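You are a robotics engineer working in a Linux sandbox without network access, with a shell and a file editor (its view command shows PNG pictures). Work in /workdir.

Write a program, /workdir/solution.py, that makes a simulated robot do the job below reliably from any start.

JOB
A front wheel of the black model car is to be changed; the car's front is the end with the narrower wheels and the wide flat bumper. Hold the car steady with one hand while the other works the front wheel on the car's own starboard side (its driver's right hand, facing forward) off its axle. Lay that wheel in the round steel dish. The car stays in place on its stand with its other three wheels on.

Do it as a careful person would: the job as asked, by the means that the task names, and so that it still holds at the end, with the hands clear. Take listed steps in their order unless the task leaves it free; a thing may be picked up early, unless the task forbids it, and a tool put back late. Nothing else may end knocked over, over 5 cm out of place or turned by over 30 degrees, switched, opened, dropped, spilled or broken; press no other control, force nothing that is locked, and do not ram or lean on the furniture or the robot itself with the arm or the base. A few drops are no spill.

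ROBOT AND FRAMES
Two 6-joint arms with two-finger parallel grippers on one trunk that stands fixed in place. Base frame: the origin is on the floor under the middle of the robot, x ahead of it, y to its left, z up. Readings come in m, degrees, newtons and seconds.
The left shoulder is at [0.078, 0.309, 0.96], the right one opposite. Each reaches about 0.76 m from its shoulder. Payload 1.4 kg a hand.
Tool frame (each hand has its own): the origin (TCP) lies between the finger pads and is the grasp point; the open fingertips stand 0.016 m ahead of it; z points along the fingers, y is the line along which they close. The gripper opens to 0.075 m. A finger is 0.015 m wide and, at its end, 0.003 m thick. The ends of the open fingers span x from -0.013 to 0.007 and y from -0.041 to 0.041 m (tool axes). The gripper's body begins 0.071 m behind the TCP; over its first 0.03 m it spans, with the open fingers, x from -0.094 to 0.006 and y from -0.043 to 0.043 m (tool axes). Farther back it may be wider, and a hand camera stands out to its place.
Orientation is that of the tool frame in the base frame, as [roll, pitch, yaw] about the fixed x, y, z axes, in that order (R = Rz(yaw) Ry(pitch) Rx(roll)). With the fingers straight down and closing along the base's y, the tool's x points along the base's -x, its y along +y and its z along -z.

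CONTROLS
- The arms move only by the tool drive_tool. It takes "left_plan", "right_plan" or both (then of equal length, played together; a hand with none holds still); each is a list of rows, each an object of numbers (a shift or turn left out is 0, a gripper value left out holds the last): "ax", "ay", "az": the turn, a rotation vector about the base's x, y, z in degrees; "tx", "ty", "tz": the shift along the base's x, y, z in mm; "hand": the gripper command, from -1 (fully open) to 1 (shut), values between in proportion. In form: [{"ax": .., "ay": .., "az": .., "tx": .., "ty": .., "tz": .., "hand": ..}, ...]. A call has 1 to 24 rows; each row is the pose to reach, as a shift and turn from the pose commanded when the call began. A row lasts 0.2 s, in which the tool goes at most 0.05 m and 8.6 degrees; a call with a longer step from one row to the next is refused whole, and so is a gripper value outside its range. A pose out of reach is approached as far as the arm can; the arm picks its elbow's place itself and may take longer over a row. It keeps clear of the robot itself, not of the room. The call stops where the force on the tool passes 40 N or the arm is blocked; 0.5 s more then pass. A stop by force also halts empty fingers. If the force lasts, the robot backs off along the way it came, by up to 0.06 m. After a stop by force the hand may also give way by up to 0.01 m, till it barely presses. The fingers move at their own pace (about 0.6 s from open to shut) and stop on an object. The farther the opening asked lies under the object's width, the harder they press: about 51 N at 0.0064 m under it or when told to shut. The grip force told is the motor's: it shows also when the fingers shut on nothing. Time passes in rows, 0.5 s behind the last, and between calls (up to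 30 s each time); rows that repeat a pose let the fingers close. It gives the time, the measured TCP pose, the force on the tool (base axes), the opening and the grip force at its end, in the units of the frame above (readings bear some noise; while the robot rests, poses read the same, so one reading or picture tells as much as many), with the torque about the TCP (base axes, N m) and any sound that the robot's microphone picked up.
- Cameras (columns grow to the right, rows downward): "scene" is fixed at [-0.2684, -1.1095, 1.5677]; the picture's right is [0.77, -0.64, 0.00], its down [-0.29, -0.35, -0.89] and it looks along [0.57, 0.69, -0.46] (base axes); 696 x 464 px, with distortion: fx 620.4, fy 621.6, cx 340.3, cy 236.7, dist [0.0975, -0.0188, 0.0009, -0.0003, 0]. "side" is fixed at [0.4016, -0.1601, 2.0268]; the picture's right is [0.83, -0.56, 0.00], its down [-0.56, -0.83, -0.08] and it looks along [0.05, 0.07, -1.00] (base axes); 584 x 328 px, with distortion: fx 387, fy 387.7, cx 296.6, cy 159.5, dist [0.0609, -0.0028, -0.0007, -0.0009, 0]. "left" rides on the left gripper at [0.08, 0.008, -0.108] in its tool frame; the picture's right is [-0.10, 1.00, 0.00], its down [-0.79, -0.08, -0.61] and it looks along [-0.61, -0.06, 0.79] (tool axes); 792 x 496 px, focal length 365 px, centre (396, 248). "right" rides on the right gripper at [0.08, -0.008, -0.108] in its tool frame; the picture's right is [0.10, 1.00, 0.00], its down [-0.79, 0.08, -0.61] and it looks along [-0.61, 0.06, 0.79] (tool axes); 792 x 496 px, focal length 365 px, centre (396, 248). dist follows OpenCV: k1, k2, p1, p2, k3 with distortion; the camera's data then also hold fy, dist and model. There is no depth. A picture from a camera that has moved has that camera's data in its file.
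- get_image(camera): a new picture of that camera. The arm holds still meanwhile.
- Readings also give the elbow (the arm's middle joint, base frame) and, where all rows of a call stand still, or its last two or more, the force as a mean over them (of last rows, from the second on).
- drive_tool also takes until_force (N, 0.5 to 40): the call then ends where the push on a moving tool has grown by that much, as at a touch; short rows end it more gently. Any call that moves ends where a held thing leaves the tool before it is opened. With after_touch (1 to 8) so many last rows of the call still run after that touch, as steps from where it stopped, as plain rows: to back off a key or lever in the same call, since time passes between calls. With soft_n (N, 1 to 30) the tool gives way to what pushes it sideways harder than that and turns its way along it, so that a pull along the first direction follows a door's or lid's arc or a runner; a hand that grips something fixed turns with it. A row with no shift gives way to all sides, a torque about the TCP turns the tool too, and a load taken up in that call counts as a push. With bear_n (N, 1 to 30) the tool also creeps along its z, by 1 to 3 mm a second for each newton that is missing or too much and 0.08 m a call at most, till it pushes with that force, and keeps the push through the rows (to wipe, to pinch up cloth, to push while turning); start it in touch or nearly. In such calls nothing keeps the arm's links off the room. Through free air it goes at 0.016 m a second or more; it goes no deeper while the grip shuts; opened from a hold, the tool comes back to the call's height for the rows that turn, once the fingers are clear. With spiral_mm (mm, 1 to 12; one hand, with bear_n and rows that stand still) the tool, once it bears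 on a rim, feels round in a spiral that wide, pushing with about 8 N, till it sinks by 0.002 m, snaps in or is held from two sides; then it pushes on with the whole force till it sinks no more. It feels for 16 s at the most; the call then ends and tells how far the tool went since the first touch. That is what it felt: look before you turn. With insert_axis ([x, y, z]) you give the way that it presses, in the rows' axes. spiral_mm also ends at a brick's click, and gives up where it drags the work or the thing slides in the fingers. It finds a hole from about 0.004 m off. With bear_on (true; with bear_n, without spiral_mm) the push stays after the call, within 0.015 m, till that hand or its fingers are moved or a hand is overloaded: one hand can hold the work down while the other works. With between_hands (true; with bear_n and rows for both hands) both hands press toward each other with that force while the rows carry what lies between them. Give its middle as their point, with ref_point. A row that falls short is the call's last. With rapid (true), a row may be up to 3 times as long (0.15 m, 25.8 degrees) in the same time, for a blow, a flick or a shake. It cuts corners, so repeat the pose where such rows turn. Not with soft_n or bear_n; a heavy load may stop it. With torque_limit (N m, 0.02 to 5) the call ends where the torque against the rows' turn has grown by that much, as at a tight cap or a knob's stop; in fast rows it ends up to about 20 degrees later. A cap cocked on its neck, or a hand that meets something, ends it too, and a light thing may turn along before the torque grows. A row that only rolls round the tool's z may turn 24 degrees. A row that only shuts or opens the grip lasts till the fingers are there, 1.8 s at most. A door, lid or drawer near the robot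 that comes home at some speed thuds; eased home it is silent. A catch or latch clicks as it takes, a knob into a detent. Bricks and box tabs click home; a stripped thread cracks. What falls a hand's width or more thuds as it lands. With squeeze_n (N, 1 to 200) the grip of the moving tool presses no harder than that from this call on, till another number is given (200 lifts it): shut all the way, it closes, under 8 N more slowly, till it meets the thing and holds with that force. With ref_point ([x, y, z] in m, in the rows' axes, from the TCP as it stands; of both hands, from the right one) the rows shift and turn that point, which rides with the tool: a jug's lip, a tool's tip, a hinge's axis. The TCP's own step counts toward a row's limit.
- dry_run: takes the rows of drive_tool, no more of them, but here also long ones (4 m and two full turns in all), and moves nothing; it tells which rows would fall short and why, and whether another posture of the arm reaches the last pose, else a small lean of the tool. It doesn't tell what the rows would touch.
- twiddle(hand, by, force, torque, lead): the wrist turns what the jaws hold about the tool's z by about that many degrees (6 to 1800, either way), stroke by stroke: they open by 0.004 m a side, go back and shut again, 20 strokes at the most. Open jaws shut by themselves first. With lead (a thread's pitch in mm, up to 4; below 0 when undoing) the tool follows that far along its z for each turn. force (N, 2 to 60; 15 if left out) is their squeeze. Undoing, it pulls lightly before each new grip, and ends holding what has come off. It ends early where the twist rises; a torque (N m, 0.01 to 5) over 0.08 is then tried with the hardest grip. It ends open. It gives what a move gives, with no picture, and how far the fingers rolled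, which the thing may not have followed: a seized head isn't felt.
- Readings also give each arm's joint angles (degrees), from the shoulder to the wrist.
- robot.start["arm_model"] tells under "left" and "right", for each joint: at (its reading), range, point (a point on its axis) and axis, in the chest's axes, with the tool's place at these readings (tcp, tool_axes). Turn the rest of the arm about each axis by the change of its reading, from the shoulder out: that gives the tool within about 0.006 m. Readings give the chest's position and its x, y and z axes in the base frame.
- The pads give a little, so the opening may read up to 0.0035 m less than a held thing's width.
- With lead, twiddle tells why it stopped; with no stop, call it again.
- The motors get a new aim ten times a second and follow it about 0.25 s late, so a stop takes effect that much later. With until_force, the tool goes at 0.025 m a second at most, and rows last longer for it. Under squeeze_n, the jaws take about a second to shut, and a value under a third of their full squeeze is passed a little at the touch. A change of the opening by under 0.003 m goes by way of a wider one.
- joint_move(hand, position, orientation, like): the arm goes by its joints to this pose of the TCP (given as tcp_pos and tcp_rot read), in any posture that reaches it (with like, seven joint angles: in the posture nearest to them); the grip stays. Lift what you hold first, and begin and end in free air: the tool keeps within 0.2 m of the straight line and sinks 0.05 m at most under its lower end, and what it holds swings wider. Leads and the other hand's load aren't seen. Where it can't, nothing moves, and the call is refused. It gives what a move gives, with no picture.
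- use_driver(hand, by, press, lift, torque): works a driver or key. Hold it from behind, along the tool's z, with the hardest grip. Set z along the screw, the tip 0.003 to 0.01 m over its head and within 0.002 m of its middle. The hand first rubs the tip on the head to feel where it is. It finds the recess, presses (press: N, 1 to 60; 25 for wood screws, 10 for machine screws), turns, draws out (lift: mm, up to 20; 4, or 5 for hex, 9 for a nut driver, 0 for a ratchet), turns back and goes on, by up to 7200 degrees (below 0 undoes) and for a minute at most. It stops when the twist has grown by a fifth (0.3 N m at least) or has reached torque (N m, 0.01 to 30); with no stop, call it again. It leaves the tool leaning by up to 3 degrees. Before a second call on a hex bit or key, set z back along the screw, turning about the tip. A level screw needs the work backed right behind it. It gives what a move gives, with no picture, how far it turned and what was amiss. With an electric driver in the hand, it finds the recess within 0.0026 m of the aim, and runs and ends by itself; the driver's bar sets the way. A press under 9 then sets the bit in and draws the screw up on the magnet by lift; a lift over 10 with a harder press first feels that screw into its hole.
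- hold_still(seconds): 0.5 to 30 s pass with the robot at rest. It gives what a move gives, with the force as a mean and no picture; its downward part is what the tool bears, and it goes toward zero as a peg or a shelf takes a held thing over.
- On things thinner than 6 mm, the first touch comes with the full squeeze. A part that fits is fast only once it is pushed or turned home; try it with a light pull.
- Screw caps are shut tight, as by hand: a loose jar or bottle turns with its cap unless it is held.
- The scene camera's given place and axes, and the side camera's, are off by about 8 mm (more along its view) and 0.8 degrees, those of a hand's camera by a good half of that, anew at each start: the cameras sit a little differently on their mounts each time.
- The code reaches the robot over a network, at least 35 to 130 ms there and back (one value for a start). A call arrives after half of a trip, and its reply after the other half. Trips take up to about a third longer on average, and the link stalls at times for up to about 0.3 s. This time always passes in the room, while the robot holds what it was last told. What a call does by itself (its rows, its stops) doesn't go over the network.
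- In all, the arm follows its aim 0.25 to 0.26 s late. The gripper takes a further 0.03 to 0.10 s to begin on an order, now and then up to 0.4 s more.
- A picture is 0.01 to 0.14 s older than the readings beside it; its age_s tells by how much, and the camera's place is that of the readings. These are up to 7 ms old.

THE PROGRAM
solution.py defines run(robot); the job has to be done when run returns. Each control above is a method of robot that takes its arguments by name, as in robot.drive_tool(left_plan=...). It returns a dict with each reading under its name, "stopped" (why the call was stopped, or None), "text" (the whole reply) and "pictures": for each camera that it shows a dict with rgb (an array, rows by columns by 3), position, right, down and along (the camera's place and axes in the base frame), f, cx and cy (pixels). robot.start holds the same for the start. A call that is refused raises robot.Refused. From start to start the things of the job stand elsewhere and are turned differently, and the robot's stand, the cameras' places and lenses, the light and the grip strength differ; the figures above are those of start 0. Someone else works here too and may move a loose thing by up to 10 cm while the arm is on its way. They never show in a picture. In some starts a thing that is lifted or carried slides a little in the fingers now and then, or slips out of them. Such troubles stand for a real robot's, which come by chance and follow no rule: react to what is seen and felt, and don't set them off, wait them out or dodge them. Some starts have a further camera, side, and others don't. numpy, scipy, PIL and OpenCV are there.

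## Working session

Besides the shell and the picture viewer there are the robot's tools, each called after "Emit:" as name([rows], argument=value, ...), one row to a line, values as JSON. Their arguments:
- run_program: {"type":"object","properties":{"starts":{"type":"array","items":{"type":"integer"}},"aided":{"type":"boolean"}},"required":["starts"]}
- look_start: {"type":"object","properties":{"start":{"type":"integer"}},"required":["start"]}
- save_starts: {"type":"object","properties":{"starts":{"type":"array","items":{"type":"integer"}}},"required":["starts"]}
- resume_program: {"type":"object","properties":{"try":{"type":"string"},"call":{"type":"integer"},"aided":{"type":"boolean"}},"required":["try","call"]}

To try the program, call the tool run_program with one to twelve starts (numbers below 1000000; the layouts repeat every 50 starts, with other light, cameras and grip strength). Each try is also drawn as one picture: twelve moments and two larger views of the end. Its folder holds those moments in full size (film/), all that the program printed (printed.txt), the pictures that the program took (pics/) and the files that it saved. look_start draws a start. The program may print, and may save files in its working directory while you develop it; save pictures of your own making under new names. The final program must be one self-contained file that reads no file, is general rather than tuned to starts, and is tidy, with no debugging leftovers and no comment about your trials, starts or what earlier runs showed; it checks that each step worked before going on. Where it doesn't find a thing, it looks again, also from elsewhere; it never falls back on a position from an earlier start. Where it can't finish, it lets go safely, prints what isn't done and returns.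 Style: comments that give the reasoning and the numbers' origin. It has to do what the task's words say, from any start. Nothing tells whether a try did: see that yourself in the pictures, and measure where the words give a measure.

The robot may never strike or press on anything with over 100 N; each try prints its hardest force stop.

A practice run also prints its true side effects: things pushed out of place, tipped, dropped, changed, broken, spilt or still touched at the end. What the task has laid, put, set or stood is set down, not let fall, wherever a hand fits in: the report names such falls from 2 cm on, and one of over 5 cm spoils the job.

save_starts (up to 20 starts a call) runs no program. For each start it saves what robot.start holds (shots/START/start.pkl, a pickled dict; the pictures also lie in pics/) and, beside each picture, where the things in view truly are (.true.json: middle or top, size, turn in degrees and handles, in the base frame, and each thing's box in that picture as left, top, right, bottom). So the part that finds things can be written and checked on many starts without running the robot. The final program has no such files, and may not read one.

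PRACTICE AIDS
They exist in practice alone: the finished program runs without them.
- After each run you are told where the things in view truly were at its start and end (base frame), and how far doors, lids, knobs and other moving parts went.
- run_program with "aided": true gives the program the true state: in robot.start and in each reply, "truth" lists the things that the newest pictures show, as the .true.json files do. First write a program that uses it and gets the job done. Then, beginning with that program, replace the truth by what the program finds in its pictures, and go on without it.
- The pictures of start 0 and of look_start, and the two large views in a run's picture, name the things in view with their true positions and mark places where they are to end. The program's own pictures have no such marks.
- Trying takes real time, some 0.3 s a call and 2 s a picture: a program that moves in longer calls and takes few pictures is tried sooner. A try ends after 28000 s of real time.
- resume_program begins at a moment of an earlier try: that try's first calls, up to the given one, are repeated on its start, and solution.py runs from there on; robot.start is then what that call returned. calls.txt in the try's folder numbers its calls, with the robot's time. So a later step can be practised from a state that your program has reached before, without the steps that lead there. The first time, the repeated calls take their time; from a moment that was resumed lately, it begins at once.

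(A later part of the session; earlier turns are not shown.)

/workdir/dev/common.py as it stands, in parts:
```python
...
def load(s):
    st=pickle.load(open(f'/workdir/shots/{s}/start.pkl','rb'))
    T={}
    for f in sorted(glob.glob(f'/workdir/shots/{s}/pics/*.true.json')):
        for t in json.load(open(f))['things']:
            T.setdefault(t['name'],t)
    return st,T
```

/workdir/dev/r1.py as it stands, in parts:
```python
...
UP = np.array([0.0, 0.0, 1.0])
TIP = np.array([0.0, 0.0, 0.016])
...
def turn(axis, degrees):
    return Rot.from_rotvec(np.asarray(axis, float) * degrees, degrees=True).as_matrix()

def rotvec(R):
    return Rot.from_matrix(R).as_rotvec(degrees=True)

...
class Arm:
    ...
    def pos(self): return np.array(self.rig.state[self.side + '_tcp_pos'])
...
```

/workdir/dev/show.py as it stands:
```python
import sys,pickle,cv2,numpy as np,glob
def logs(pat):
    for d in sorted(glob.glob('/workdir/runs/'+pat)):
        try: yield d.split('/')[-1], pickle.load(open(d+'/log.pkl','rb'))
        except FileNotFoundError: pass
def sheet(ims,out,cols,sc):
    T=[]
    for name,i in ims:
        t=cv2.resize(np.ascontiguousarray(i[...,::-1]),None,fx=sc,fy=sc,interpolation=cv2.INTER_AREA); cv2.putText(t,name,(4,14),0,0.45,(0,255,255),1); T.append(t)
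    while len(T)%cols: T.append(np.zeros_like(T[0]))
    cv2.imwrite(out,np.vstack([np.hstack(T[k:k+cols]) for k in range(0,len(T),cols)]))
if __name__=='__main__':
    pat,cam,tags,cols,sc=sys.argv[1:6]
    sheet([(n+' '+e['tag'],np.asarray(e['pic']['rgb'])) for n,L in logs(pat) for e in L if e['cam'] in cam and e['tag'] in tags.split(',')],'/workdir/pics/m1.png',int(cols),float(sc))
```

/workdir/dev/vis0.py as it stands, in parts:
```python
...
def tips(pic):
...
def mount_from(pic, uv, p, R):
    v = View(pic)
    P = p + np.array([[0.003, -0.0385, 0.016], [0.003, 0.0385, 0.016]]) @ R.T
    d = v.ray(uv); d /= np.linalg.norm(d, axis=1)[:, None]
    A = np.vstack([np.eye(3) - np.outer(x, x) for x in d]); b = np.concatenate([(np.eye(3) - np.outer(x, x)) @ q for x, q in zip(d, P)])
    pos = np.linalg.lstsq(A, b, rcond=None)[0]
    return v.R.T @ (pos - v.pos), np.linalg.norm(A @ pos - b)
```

View /workdir/pics/m1.png

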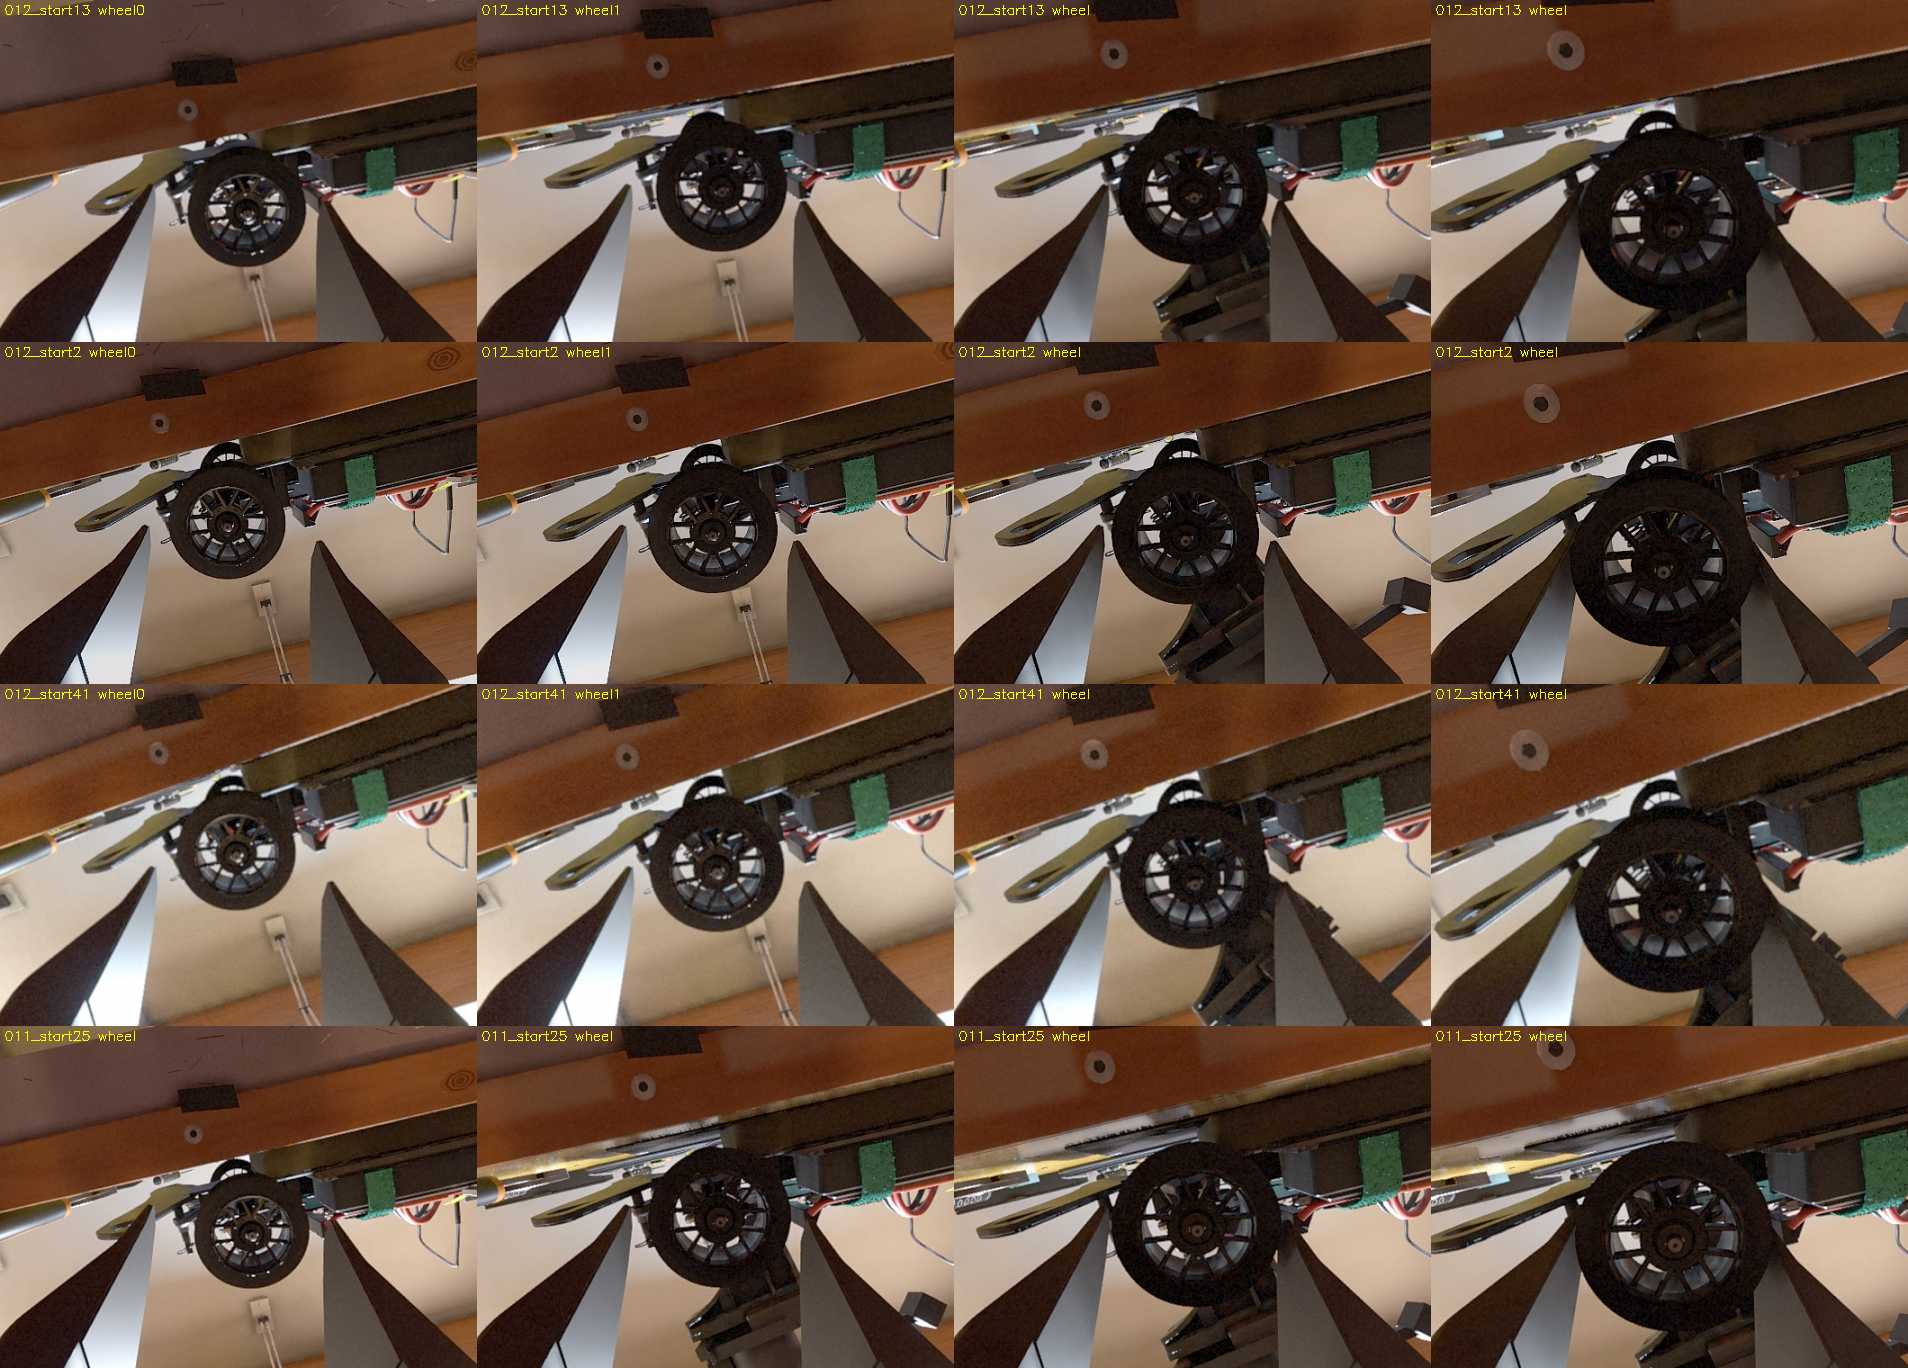

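View /workdir/pics/m2.png

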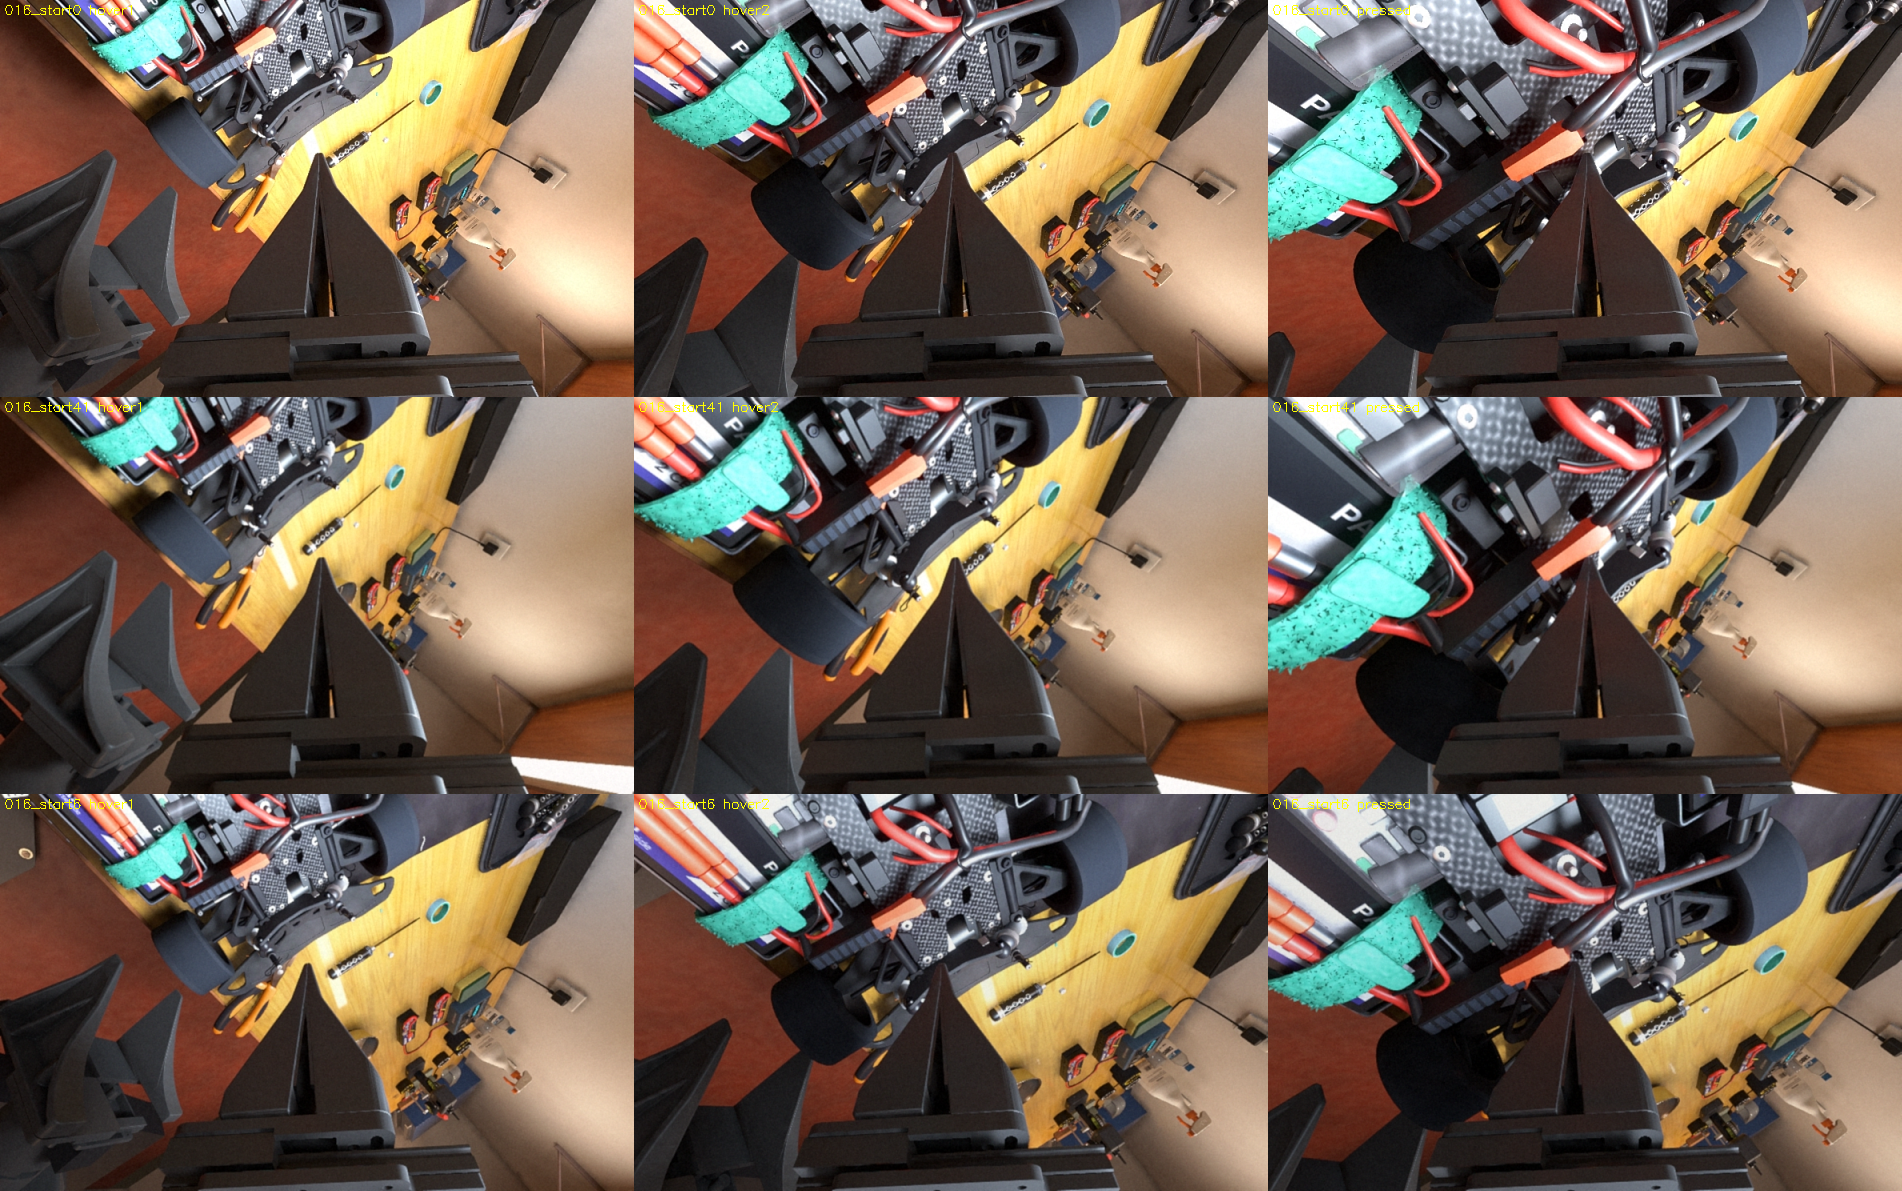

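```bash
cd /workdir && python - <<'E'
import sys; sys.path.insert(0,'dev')
from show import *; from common import load
ims=[]
for s in (0,1,2,25,41,47,15,33,20):
    st,T=load(s); p=st['pictures']['scene']; print(s,p['rgb'].shape,np.round(p['position'],2),round(p['f']),[k for k in p if k!='rgb'] if s==0 else '', list(st['pictures']))
    im=np.asarray(p['rgb']); ims.append((str(s),cv2.resize(im,(696,464))))
sheet(ims,'pics/m1.png',3,0.93)
E
```

```text
0 (464, 696, 3) [-0.27 -1.11  1.57] 620 ['position', 'right', 'down', 'along', 'f', 'cx', 'cy', 'fy', 'dist', 'model', 'age_s'] ['scene', 'right', 'left', 'side']
1 (464, 696, 3) [-0.38 -0.93  1.27] 620  ['scene', 'right', 'left', 'side']
2 (464, 696, 3) [-0.34 -1.14  1.26] 620  ['scene', 'right', 'left', 'side']
25 (464, 696, 3) [ 0.09 -0.81  1.34] 620  ['scene', 'right', 'left', 'side']
41 (464, 696, 3) [-0.34 -1.05  1.37] 620  ['scene', 'right', 'left', 'side']
47 (464, 696, 3) [ 0.2  -0.95  1.4 ] 620  ['scene', 'right', 'left', 'side']
15 (464, 696, 3) [-0.16 -1.05  1.51] 620  ['scene', 'right', 'left', 'side']
33 (464, 696, 3) [-0.1  -1.14  1.41] 620  ['scene', 'right', 'left', 'side']
20 (464, 696, 3) [-0.    0.61  1.33] 620  ['scene', 'right', 'left', 'side']
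```

View /workdir/pics/m1.png

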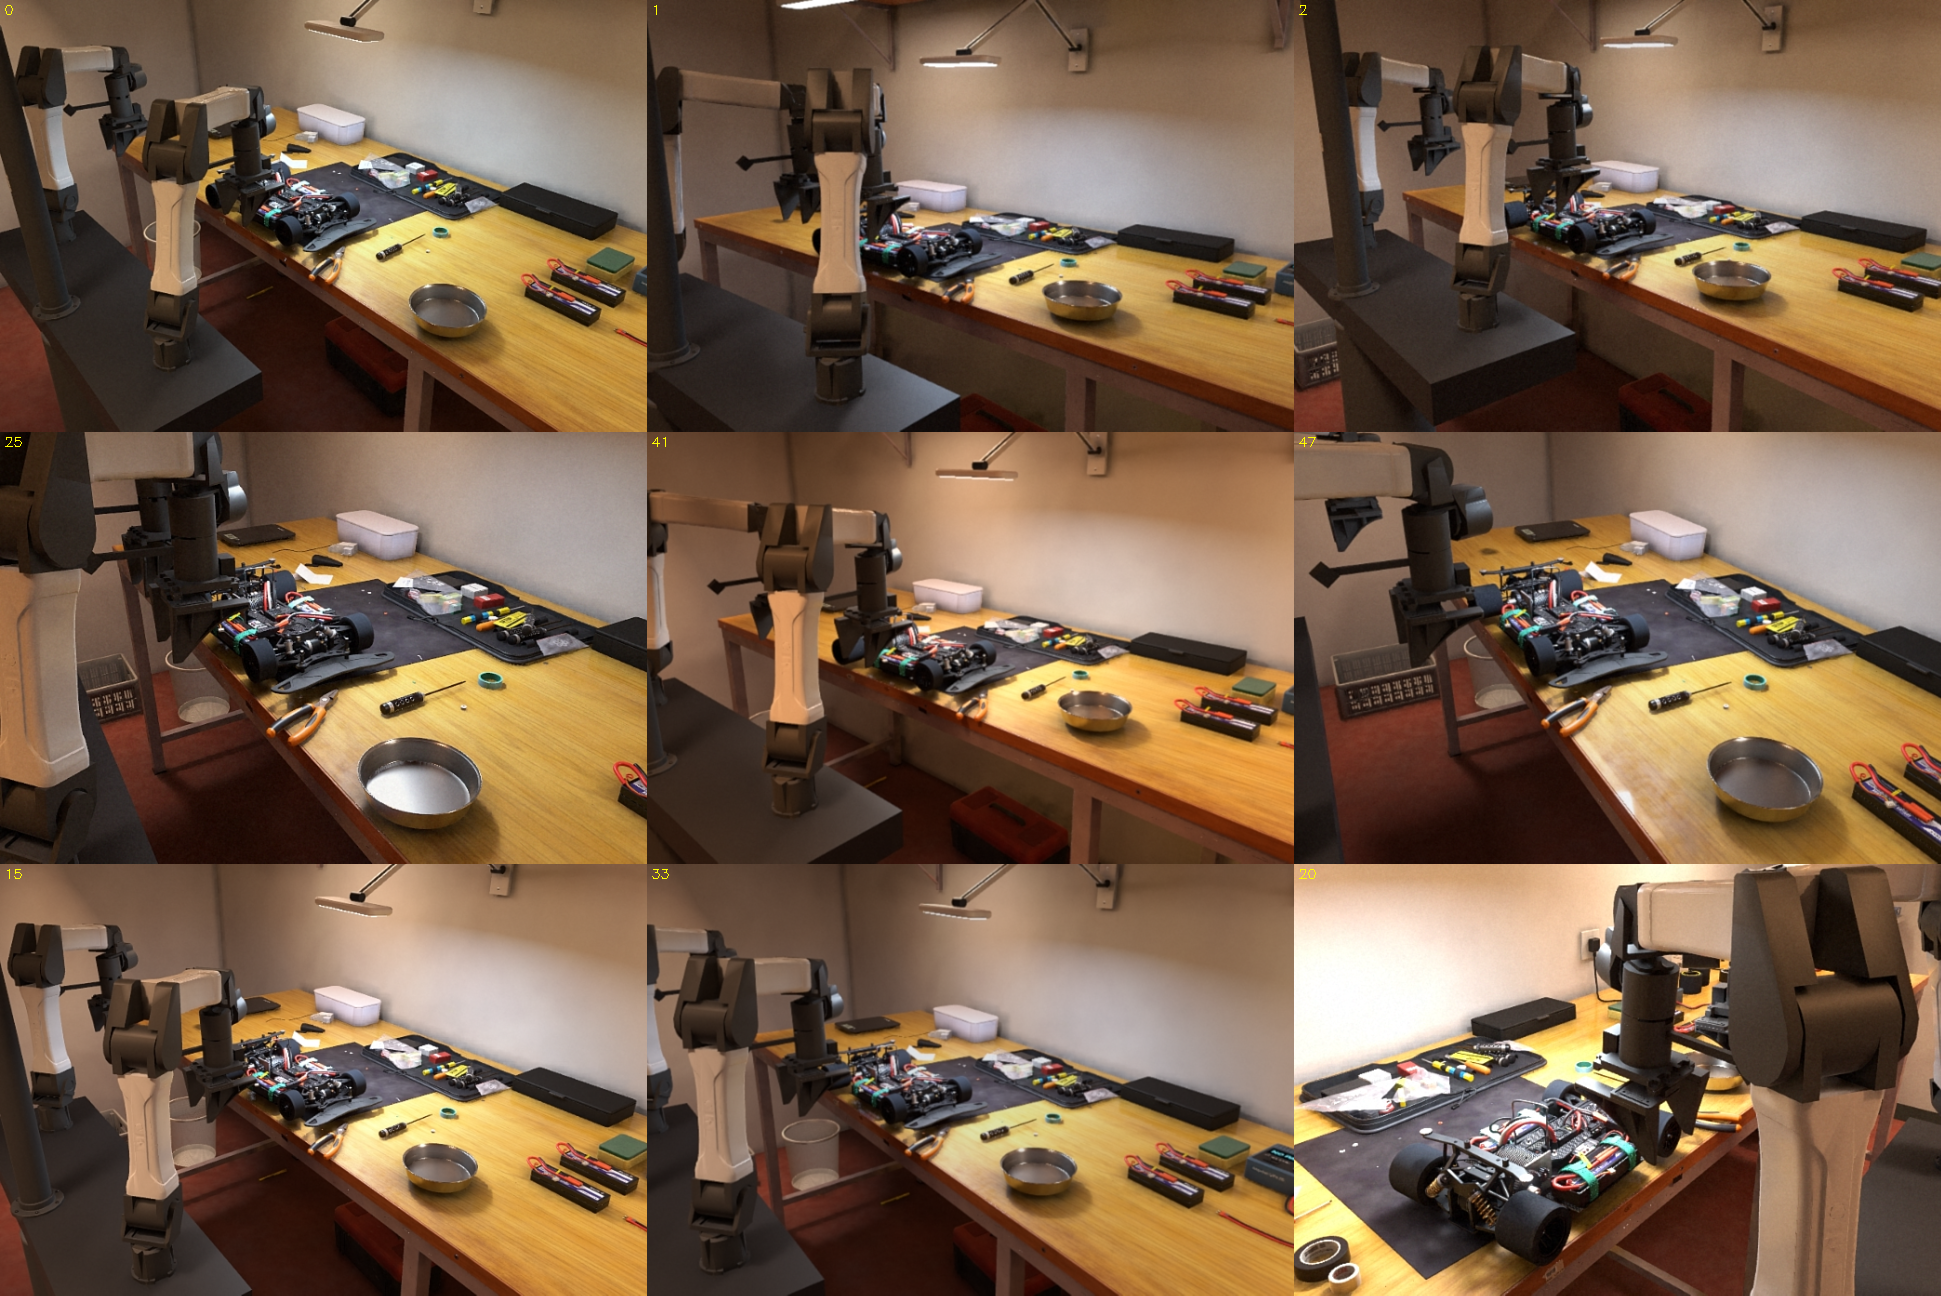

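```bash
cd /workdir && cat > dev/vis1.py <<'E'
import cv2, numpy as np
from scipy import ndimage as ndi
from scipy.spatial.transform import Rotation as Rot
from r1 import turn, rotvec, ori, UP, TIP
from vis0 import tips, mount_from
import itertools

def disc(radius, xs=(0.0,)):
    t = np.linspace(0, 2 * np.pi, 48, endpoint=False)
    return np.array([(x, radius * np.cos(a), radius * np.sin(a)) for x in xs for a in t])
def box(xs, ys, zs):
    return np.array(list(itertools.product(xs, ys, zs)), float)

DARK = np.array([-2.0, 0, 0]); GREEN = np.array([-2.0, 2.0, 0]); ORANGE = np.array([2.0, 0, -2.0]); STEEL = np.array([0, -3.0, 3.0])
TYRE = disc(0.0345, (-0.0175, 0.0175))

class View:
    def __init__(s, pic, mount=np.zeros(3), hidden=()):
        s.rgb = np.asarray(pic['rgb'])
        s.axes = Rot.from_matrix(np.array([pic['right'], pic['down'], pic['along']], float).T).as_matrix()
        s.pos = np.array(pic['position'], float) + s.axes @ mount
        s.f = pic['f']; s.c = np.array([pic['cx'], pic['cy']])
        s.log = np.log(cv2.GaussianBlur(s.rgb.astype(np.float32), (0, 0), 0.8) + 8)
        s.clear = np.zeros(s.rgb.shape[:2], np.float32); s.clear[2:-2, 2:-2] = 1
        for solid in hidden: s.hide(solid)
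    def hide(s, solid):
        cv2.fillConvexPoly(s.clear, cv2.convexHull(s.project(solid).astype(np.int32)), 0)
    def project(s, P):
        q = (P - s.pos) @ s.axes
        return q[..., :2] / np.maximum(q[..., 2:], 1e-2) * s.f + s.c
    def ray(s, uv):
        uv = (np.asarray(uv, float) - s.c) / s.f
        return np.concatenate([uv, np.ones_like(uv[..., :1])], -1) @ s.axes.T
    def at_height(s, uv, z):
        d = s.ray(uv); return s.pos + d * (z - s.pos[2]) / d[..., 2:]

def sample(img, uv):
    return cv2.remap(img, uv.astype(np.float32), None, cv2.INTER_LINEAR, borderMode=cv2.BORDER_REPLICATE)

def outline(v, solid, p, R, n):
    uv = v.project(p + solid @ R.T)
    k = cv2.convexHull(uv.astype(np.float32), returnPoints=False)[:, 0]; k = np.r_[k, k[0]]
    side = np.diff(uv[k], axis=0); length = np.linalg.norm(side, axis=1) + 1e-9; s = np.r_[0, np.cumsum(length)]
    at = (np.arange(n) + 0.5) * s[-1] / n; i = np.searchsorted(s, at) - 1
    P = solid[k[i]] + (solid[k[i + 1]] - solid[k[i]]) * ((at - s[i]) / length[i])[:, None]
    return P, side[i][:, ::-1] * [1, -1] / length[i][:, None]

def match(v, model, p, R, moves, gap):
    """per part score for each move"""
    turns = Rot.from_rotvec(moves[:, 3:], degrees=True).as_matrix() @ R
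    out = []
    for solid, tint, n in model:
        P, normal = outline(v, solid, p, R, n)
        uv = v.project(p + moves[:, None, :3] + P @ turns.transpose(0, 2, 1))
        img = cv2.GaussianBlur(v.log @ tint.astype(np.float32), (0, 0), gap / 2.5)
        out.append(np.tanh(sample(img, uv - gap * normal) - sample(img, uv + gap * normal)) * sample(v.clear, uv))
    return out

def fit(v, model, p, R, spread, rounds=12, count=500, prior=0.01):
    rng = np.random.default_rng(0)
    spread = np.array(spread, float); cov = np.eye(6); total = np.zeros(6)
    scale = v.f / np.linalg.norm(p - v.pos)
    for gap in np.geomspace(max(2.0, 0.6 * spread[:3].max() * scale), 1.5, rounds):
        z = rng.multivariate_normal(np.zeros(6), cov, count); z[0] = 0
        score = np.hstack(match(v, model, p, R, z * spread, gap)).mean(1) - prior * ((z + total) ** 2).sum(1)
        best = z[np.argsort(-score)[:count // 12]]
        step = best.mean(0); cov = 0.25 * cov + 0.75 * best.T @ best / len(best)
        total += step; p, R = p + (step * spread)[:3], turn((step * spread)[3:], 1) @ R
    parts = match(v, model, p, R, np.zeros((1, 6)), 2.5)
    return p, R, np.hstack(parts).mean(), np.array([x.mean() for x in parts])

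def fingers(width):
    h = width / 2
    one = np.vstack([box((-0.006, 0.006), (h - 0.002, h + 0.005), (0.018,)), box((-0.03, 0.032), (h - 0.002, h + 0.026), (-0.06,))])
    return [one, one * [1, -1, 1], box((-0.04, 0.035), (-0.06, 0.06), (-0.062, -0.08))]

def draw(v, model, p, R, im=None, col=(0, 255, 255)):
    if im is None:
        im = (255 * (v.rgb / 255.) ** 0.6).astype(np.uint8).copy()
        cs, _ = cv2.findContours((v.clear < 0.5).astype(np.uint8), cv2.RETR_LIST, cv2.CHAIN_APPROX_SIMPLE); cv2.drawContours(im, cs, -1, (255, 0, 255), 1)
    for solid, tint, n in model:
        P, nn = outline(v, solid, p, R, max(n, 40))
        for u in v.project(p + P @ R.T): cv2.circle(im, tuple((u * 16).astype(int).tolist()), 14, col, -1, cv2.LINE_AA, 4)
    return im

def tool(e):
    s = e['state']; c = e['cam']
    return np.array(s[c + '_tcp_pos']), Rot.from_euler('xyz', s[c + '_tcp_rot'], degrees=True).as_matrix(), s[c + '_width']
def views(L):
    m = {}
    for e in L:
        if e['cam'] == 'scene': continue
        p, R, w = tool(e)
        if e['tag'] == 'cal': m[e['cam']] = mount_from(e['pic'], tips(e['pic']), p, R)[0]; continue
        yield e, View(e['pic'], m[e['cam']], [p + f @ R.T for f in fingers(w)])
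E
cat > dev/t_car.py <<'E'
import sys,time; sys.path.insert(0,'/workdir/dev')
from vis1 import *; from show import *
np.set_printoptions(precision=2,suppress=True,linewidth=200)
STRAP=np.vstack([box((-0.002,0.055),(-0.0105,0.0105),(0.016,)),box((-0.002,),(-0.0105,0.0105),(-0.012,))])
CAR=[(TYRE,DARK,50),(disc(0.036,(-0.03,0.03))+[0.002,0.291,0.005],DARK,50),(TYRE+[0.203,0,0],DARK,20),(STRAP+[0,0.0855,0],GREEN,30),(STRAP+[0,0.179,0],GREEN,30),
 (np.vstack([box((0.066,),(0.052,0.060),(0.025,0.031)),box((0.091,),(0.055,0.063),(0.030,0.036))]),ORANGE,25)]
RC=turn(UP,3.6); ims=[]
for n,L in list(logs('016*'))+list(logs('012*')):
    for e,v in views(L):
        if e['cam']=='left' and e['tag'] in ('survey','hover1','hover2'):
            w=np.array(e['truth']['model car']['centre'])+[-.106,-.116,-.04]
            t=time.time(); p,R,sc,parts=fit(v,CAR,w,RC,[.012,.012,.012,3,3,3])
            print(n,e['tag'],((p-w)*1000).round(),rotvec(R@RC.T).round(1),round(sc,2),parts,round(time.time()-t,2))
            ims.append((n+e['tag'],draw(v,CAR,p,R)[:400,:640]))
sheet(ims[:9],'/workdir/pics/m1.png',3,1)
E
python dev/t_car.py
```

```text
Traceback (most recent call last):
  File "/workdir/dev/t_car.py", line 2, in <module>
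    from vis1 import *; from show import *
    ^^^^^^^^^^^^^^^^^^
  File "/workdir/dev/vis1.py", line 5, in <module>
    from vis0 import tips, mount_from
  File "/workdir/dev/vis0.py", line 5, in <module>
    class View:
  File "/workdir/dev/vis0.py", line 6, in View
    def __init__(s, pic, mount=np.zeros(3)):
                               ^^
NameError: name 'np' is not defined
```

View /workdir/pics/m1.png

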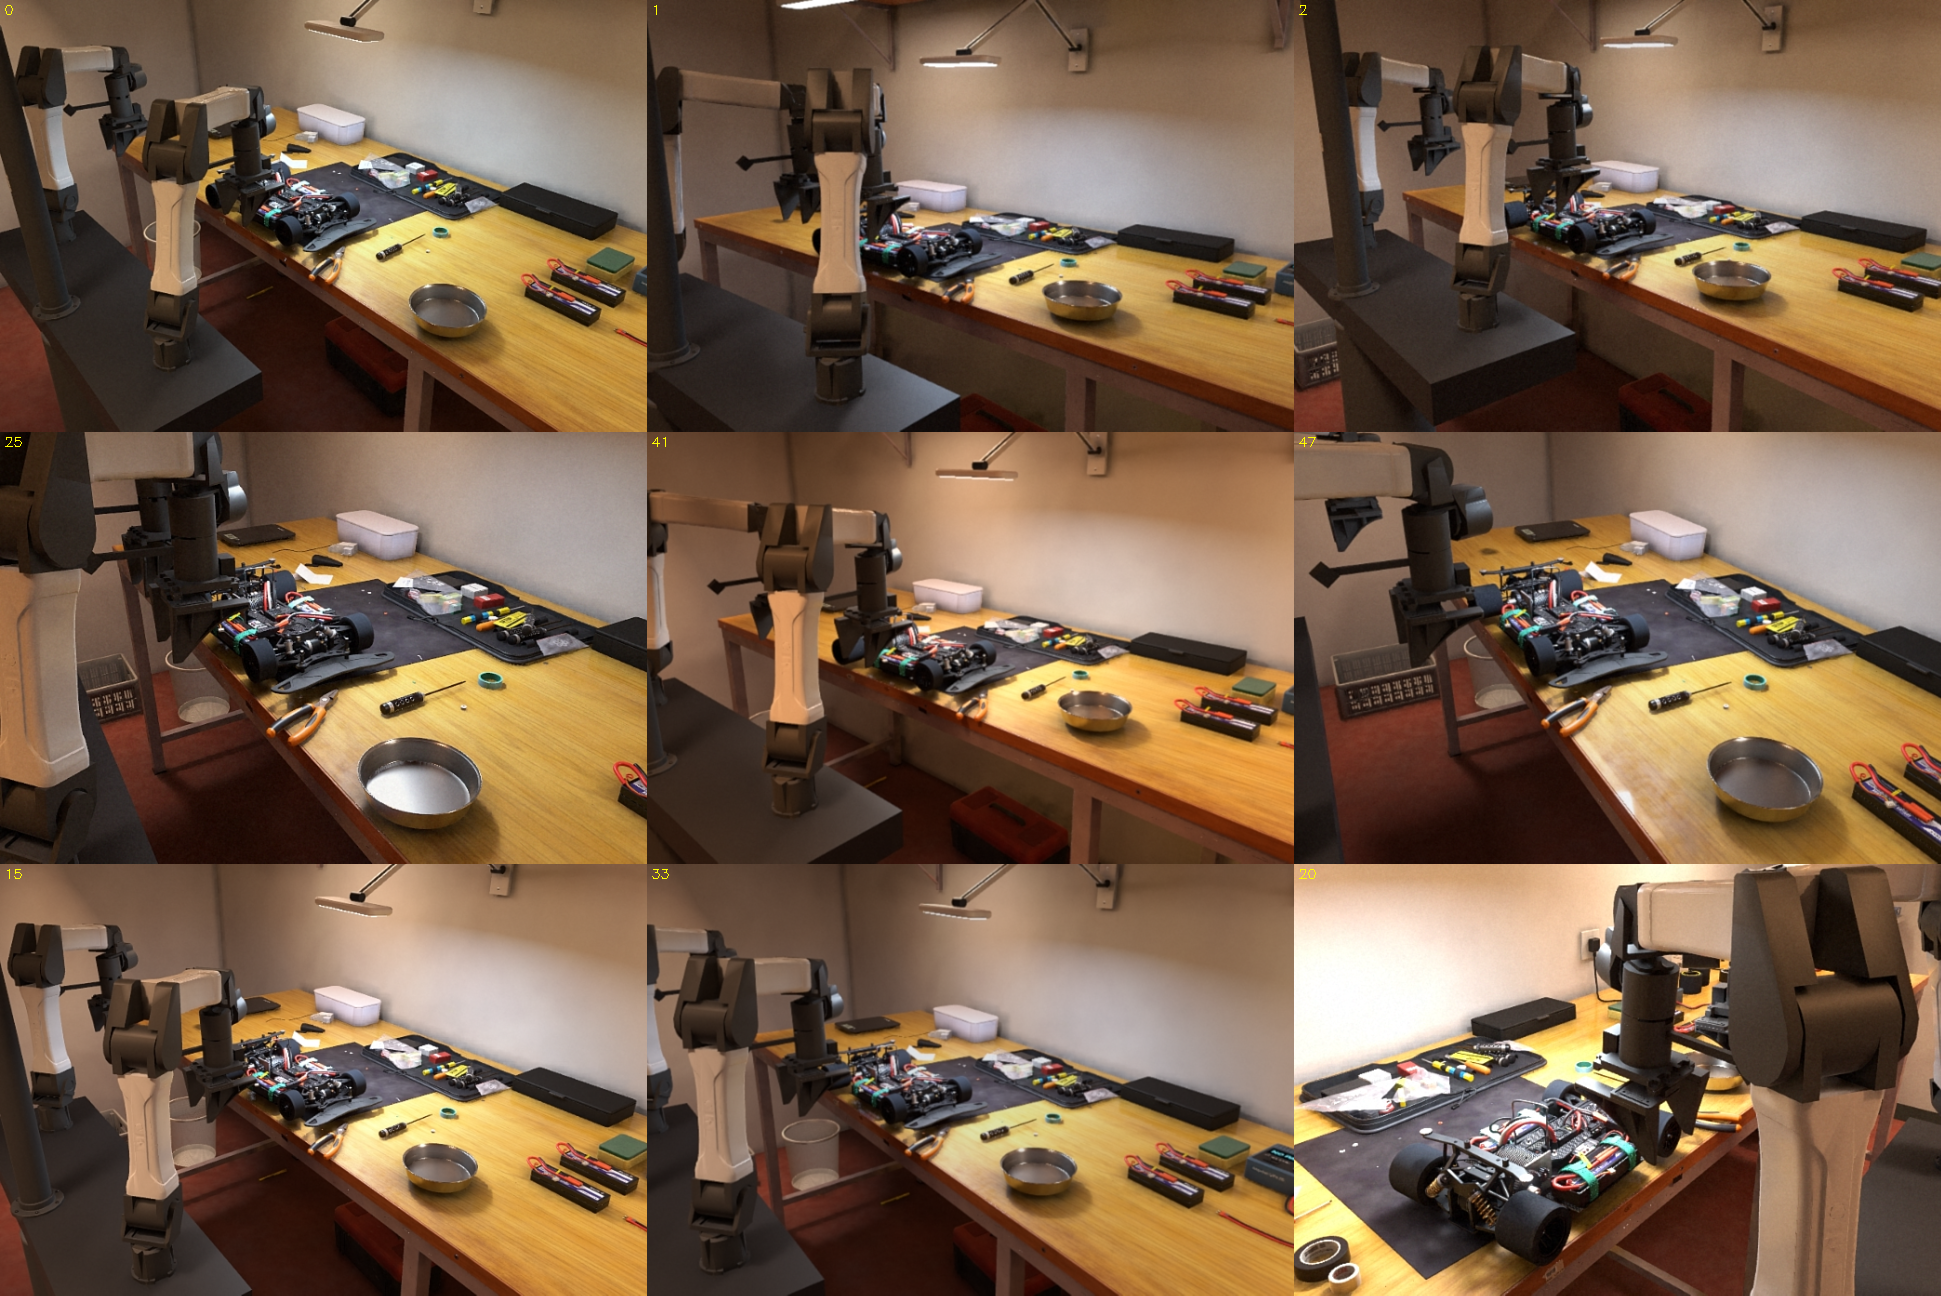

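```bash
cd /workdir && sed -i '1s/.*/import cv2, numpy as np/' dev/vis0.py && python dev/t_car.py
```

```text
016_start0 survey [21.  4.  1.] [-0.5  2.5  3.2] 0.44 [0.59 0.57 0.31 0.28 0.34 0.29] 0.24
016_start0 hover1 [ 3. -6.  5.] [-2.5  1.   3.2] 0.28 [0.59 0.   0.37 0.32 0.   0.43] 0.2
016_start0 hover2 [  2. -10.  -1.] [-3.   1.5  1.9] 0.21 [0.34 0.   0.2  0.38 0.   0.43] 0.23
016_start1 survey [  1.  26. -19.] [2.2 3.4 3.5] 0.48 [0.6  0.25 0.26 0.4  0.73 0.66] 0.19
016_start1 hover1 [ -7.  15. -15.] [0.5 2.8 1.3] 0.15 [0.38 0.   0.32 0.06 0.   0.15] 0.21
016_start1 hover2 [ 2.  6. -6.] [-0.3  2.9  1.8] 0.33 [0.83 0.   0.26 0.27 0.   0.49] 0.22
016_start15 survey [  0.  -5. -10.] [ 1.4  3.2 -2.7] 0.48 [0.58 0.46 0.34 0.39 0.59 0.38] 0.18
016_start15 hover1 [ 5. -1. -3.] [-0.7 -0.3 -1.7] 0.2 [0.33 0.   0.29 0.22 0.   0.46] 0.2
016_start15 hover2 [ 4. -2. -5.] [-1.4 -0.5 -2.6] 0.31 [0.66 0.   0.46 0.33 0.   0.47] 0.22
016_start17 survey [18. -2. 10.] [-1.3  2.5  1.2] 0.47 [0.37 0.54 0.33 0.55 0.57 0.44] 0.18
016_start17 hover1 [  5. -14.   5.] [-4.  -0.9  2.5] 0.3 [0.6  0.   0.4  0.35 0.   0.52] 0.21
016_start17 hover2 [  3. -14.   4.] [-3.9  0.2  1.7] 0.22 [0.41 0.   0.12 0.39 0.   0.44] 0.22
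016_start41 survey [ 15.  20. -17.] [1.3 2.7 3.1] 0.46 [0.58 0.54 0.4  0.34 0.4  0.34] 0.18
016_start41 hover1 [ 4. -1. -8.] [-1.8  2.1  3.2] 0.27 [0.54 0.   0.3  0.27 0.   0.53] 0.21
016_start41 hover2 [  5.  -6. -11.] [-3.2  1.9  1.7] 0.27 [0.55 0.   0.2  0.27 0.   0.59] 0.23
016_start47 survey [ 5. -2. -6.] [-0.1  4.6  0.4] 0.47 [ 0.59  0.5  -0.03  0.37  0.52  0.59] 0.18
016_start47 hover1 [ 3. -3.  1.] [-2.2 -0.3  1. ] 0.24 [0.4  0.   0.31 0.3  0.   0.53] 0.21
016_start47 hover2 [ 2. -8. -4.] [-2.2  1.2 -0.1] 0.26 [0.47 0.   0.41 0.31 0.   0.52] 0.23
016_start6 survey [ 12. -10.   8.] [-2.2  3.  -0.2] 0.44 [0.69 0.38 0.23 0.26 0.29 0.62] 0.19
016_start6 hover1 [  1. -10.   8.] [-3.   0.8 -0.1] 0.3 [0.61 0.   0.37 0.36 0.   0.48] 0.21
016_start6 hover2 [  0. -11.   2.] [-3.7  0.1 -0.5] 0.24 [0.32 0.   0.38 0.43 0.   0.47] 0.22
016_start7 survey [  1. -12.   7.] [-2.1  2.1 -0.3] 0.41 [0.59 0.26 0.15 0.23 0.56 0.57] 0.19
016_start7 hover1 [  1. -12.   3.] [-0.6  2.2 -1.8] 0.27 [0.53 0.   0.39 0.31 0.   0.46] 0.2
016_start7 hover2 [ 1. -9.  1.] [-3.6  0.2 -3. ] 0.29 [0.61 0.   0.29 0.38 0.   0.45] 0.21
012_start13 survey [  2. -22.   7.] [-1.   0.8 -2.7] 0.51 [0.58 0.56 0.32 0.35 0.51 0.63] 0.19
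012_start13 hover1 [ 14. -14.  10.] [ 3.3 -1.9 -3.5] 0.23 [0.33 0.   0.2  0.38 0.   0.64] 0.22
012_start13 hover2 [ 4. -8.  1.] [-2.8 -2.4 -2.6] 0.29 [0.59 0.   0.49 0.18 0.   0.62] 0.23
012_start2 survey [-11.   4. -12.] [-0.3  1.4 -0.8] 0.4 [0.55 0.18 0.25 0.36 0.51 0.61] 0.19
012_start2 hover1 [ 0.  3. -4.] [-0.7  0.8 -1.7] 0.29 [0.53 0.   0.5  0.33 0.   0.54] 0.21
012_start2 hover2 [ 4.  3. -4.] [-1.   1.2 -2.1] 0.33 [0.78 0.   0.3  0.33 0.   0.49] 0.22
012_start41 survey [ 15.  20. -18.] [1.3 2.7 2.9] 0.47 [0.59 0.54 0.41 0.34 0.38 0.39] 0.18
012_start41 hover1 [  5.  -4. -12.] [-2.3  1.7  3.4] 0.24 [0.44 0.   0.32 0.19 0.   0.58] 0.22
012_start41 hover2 [ 6. -6. -9.] [-1.2  3.   3.3] 0.26 [0.63 0.   0.29 0.1  0.   0.55] 0.23
```

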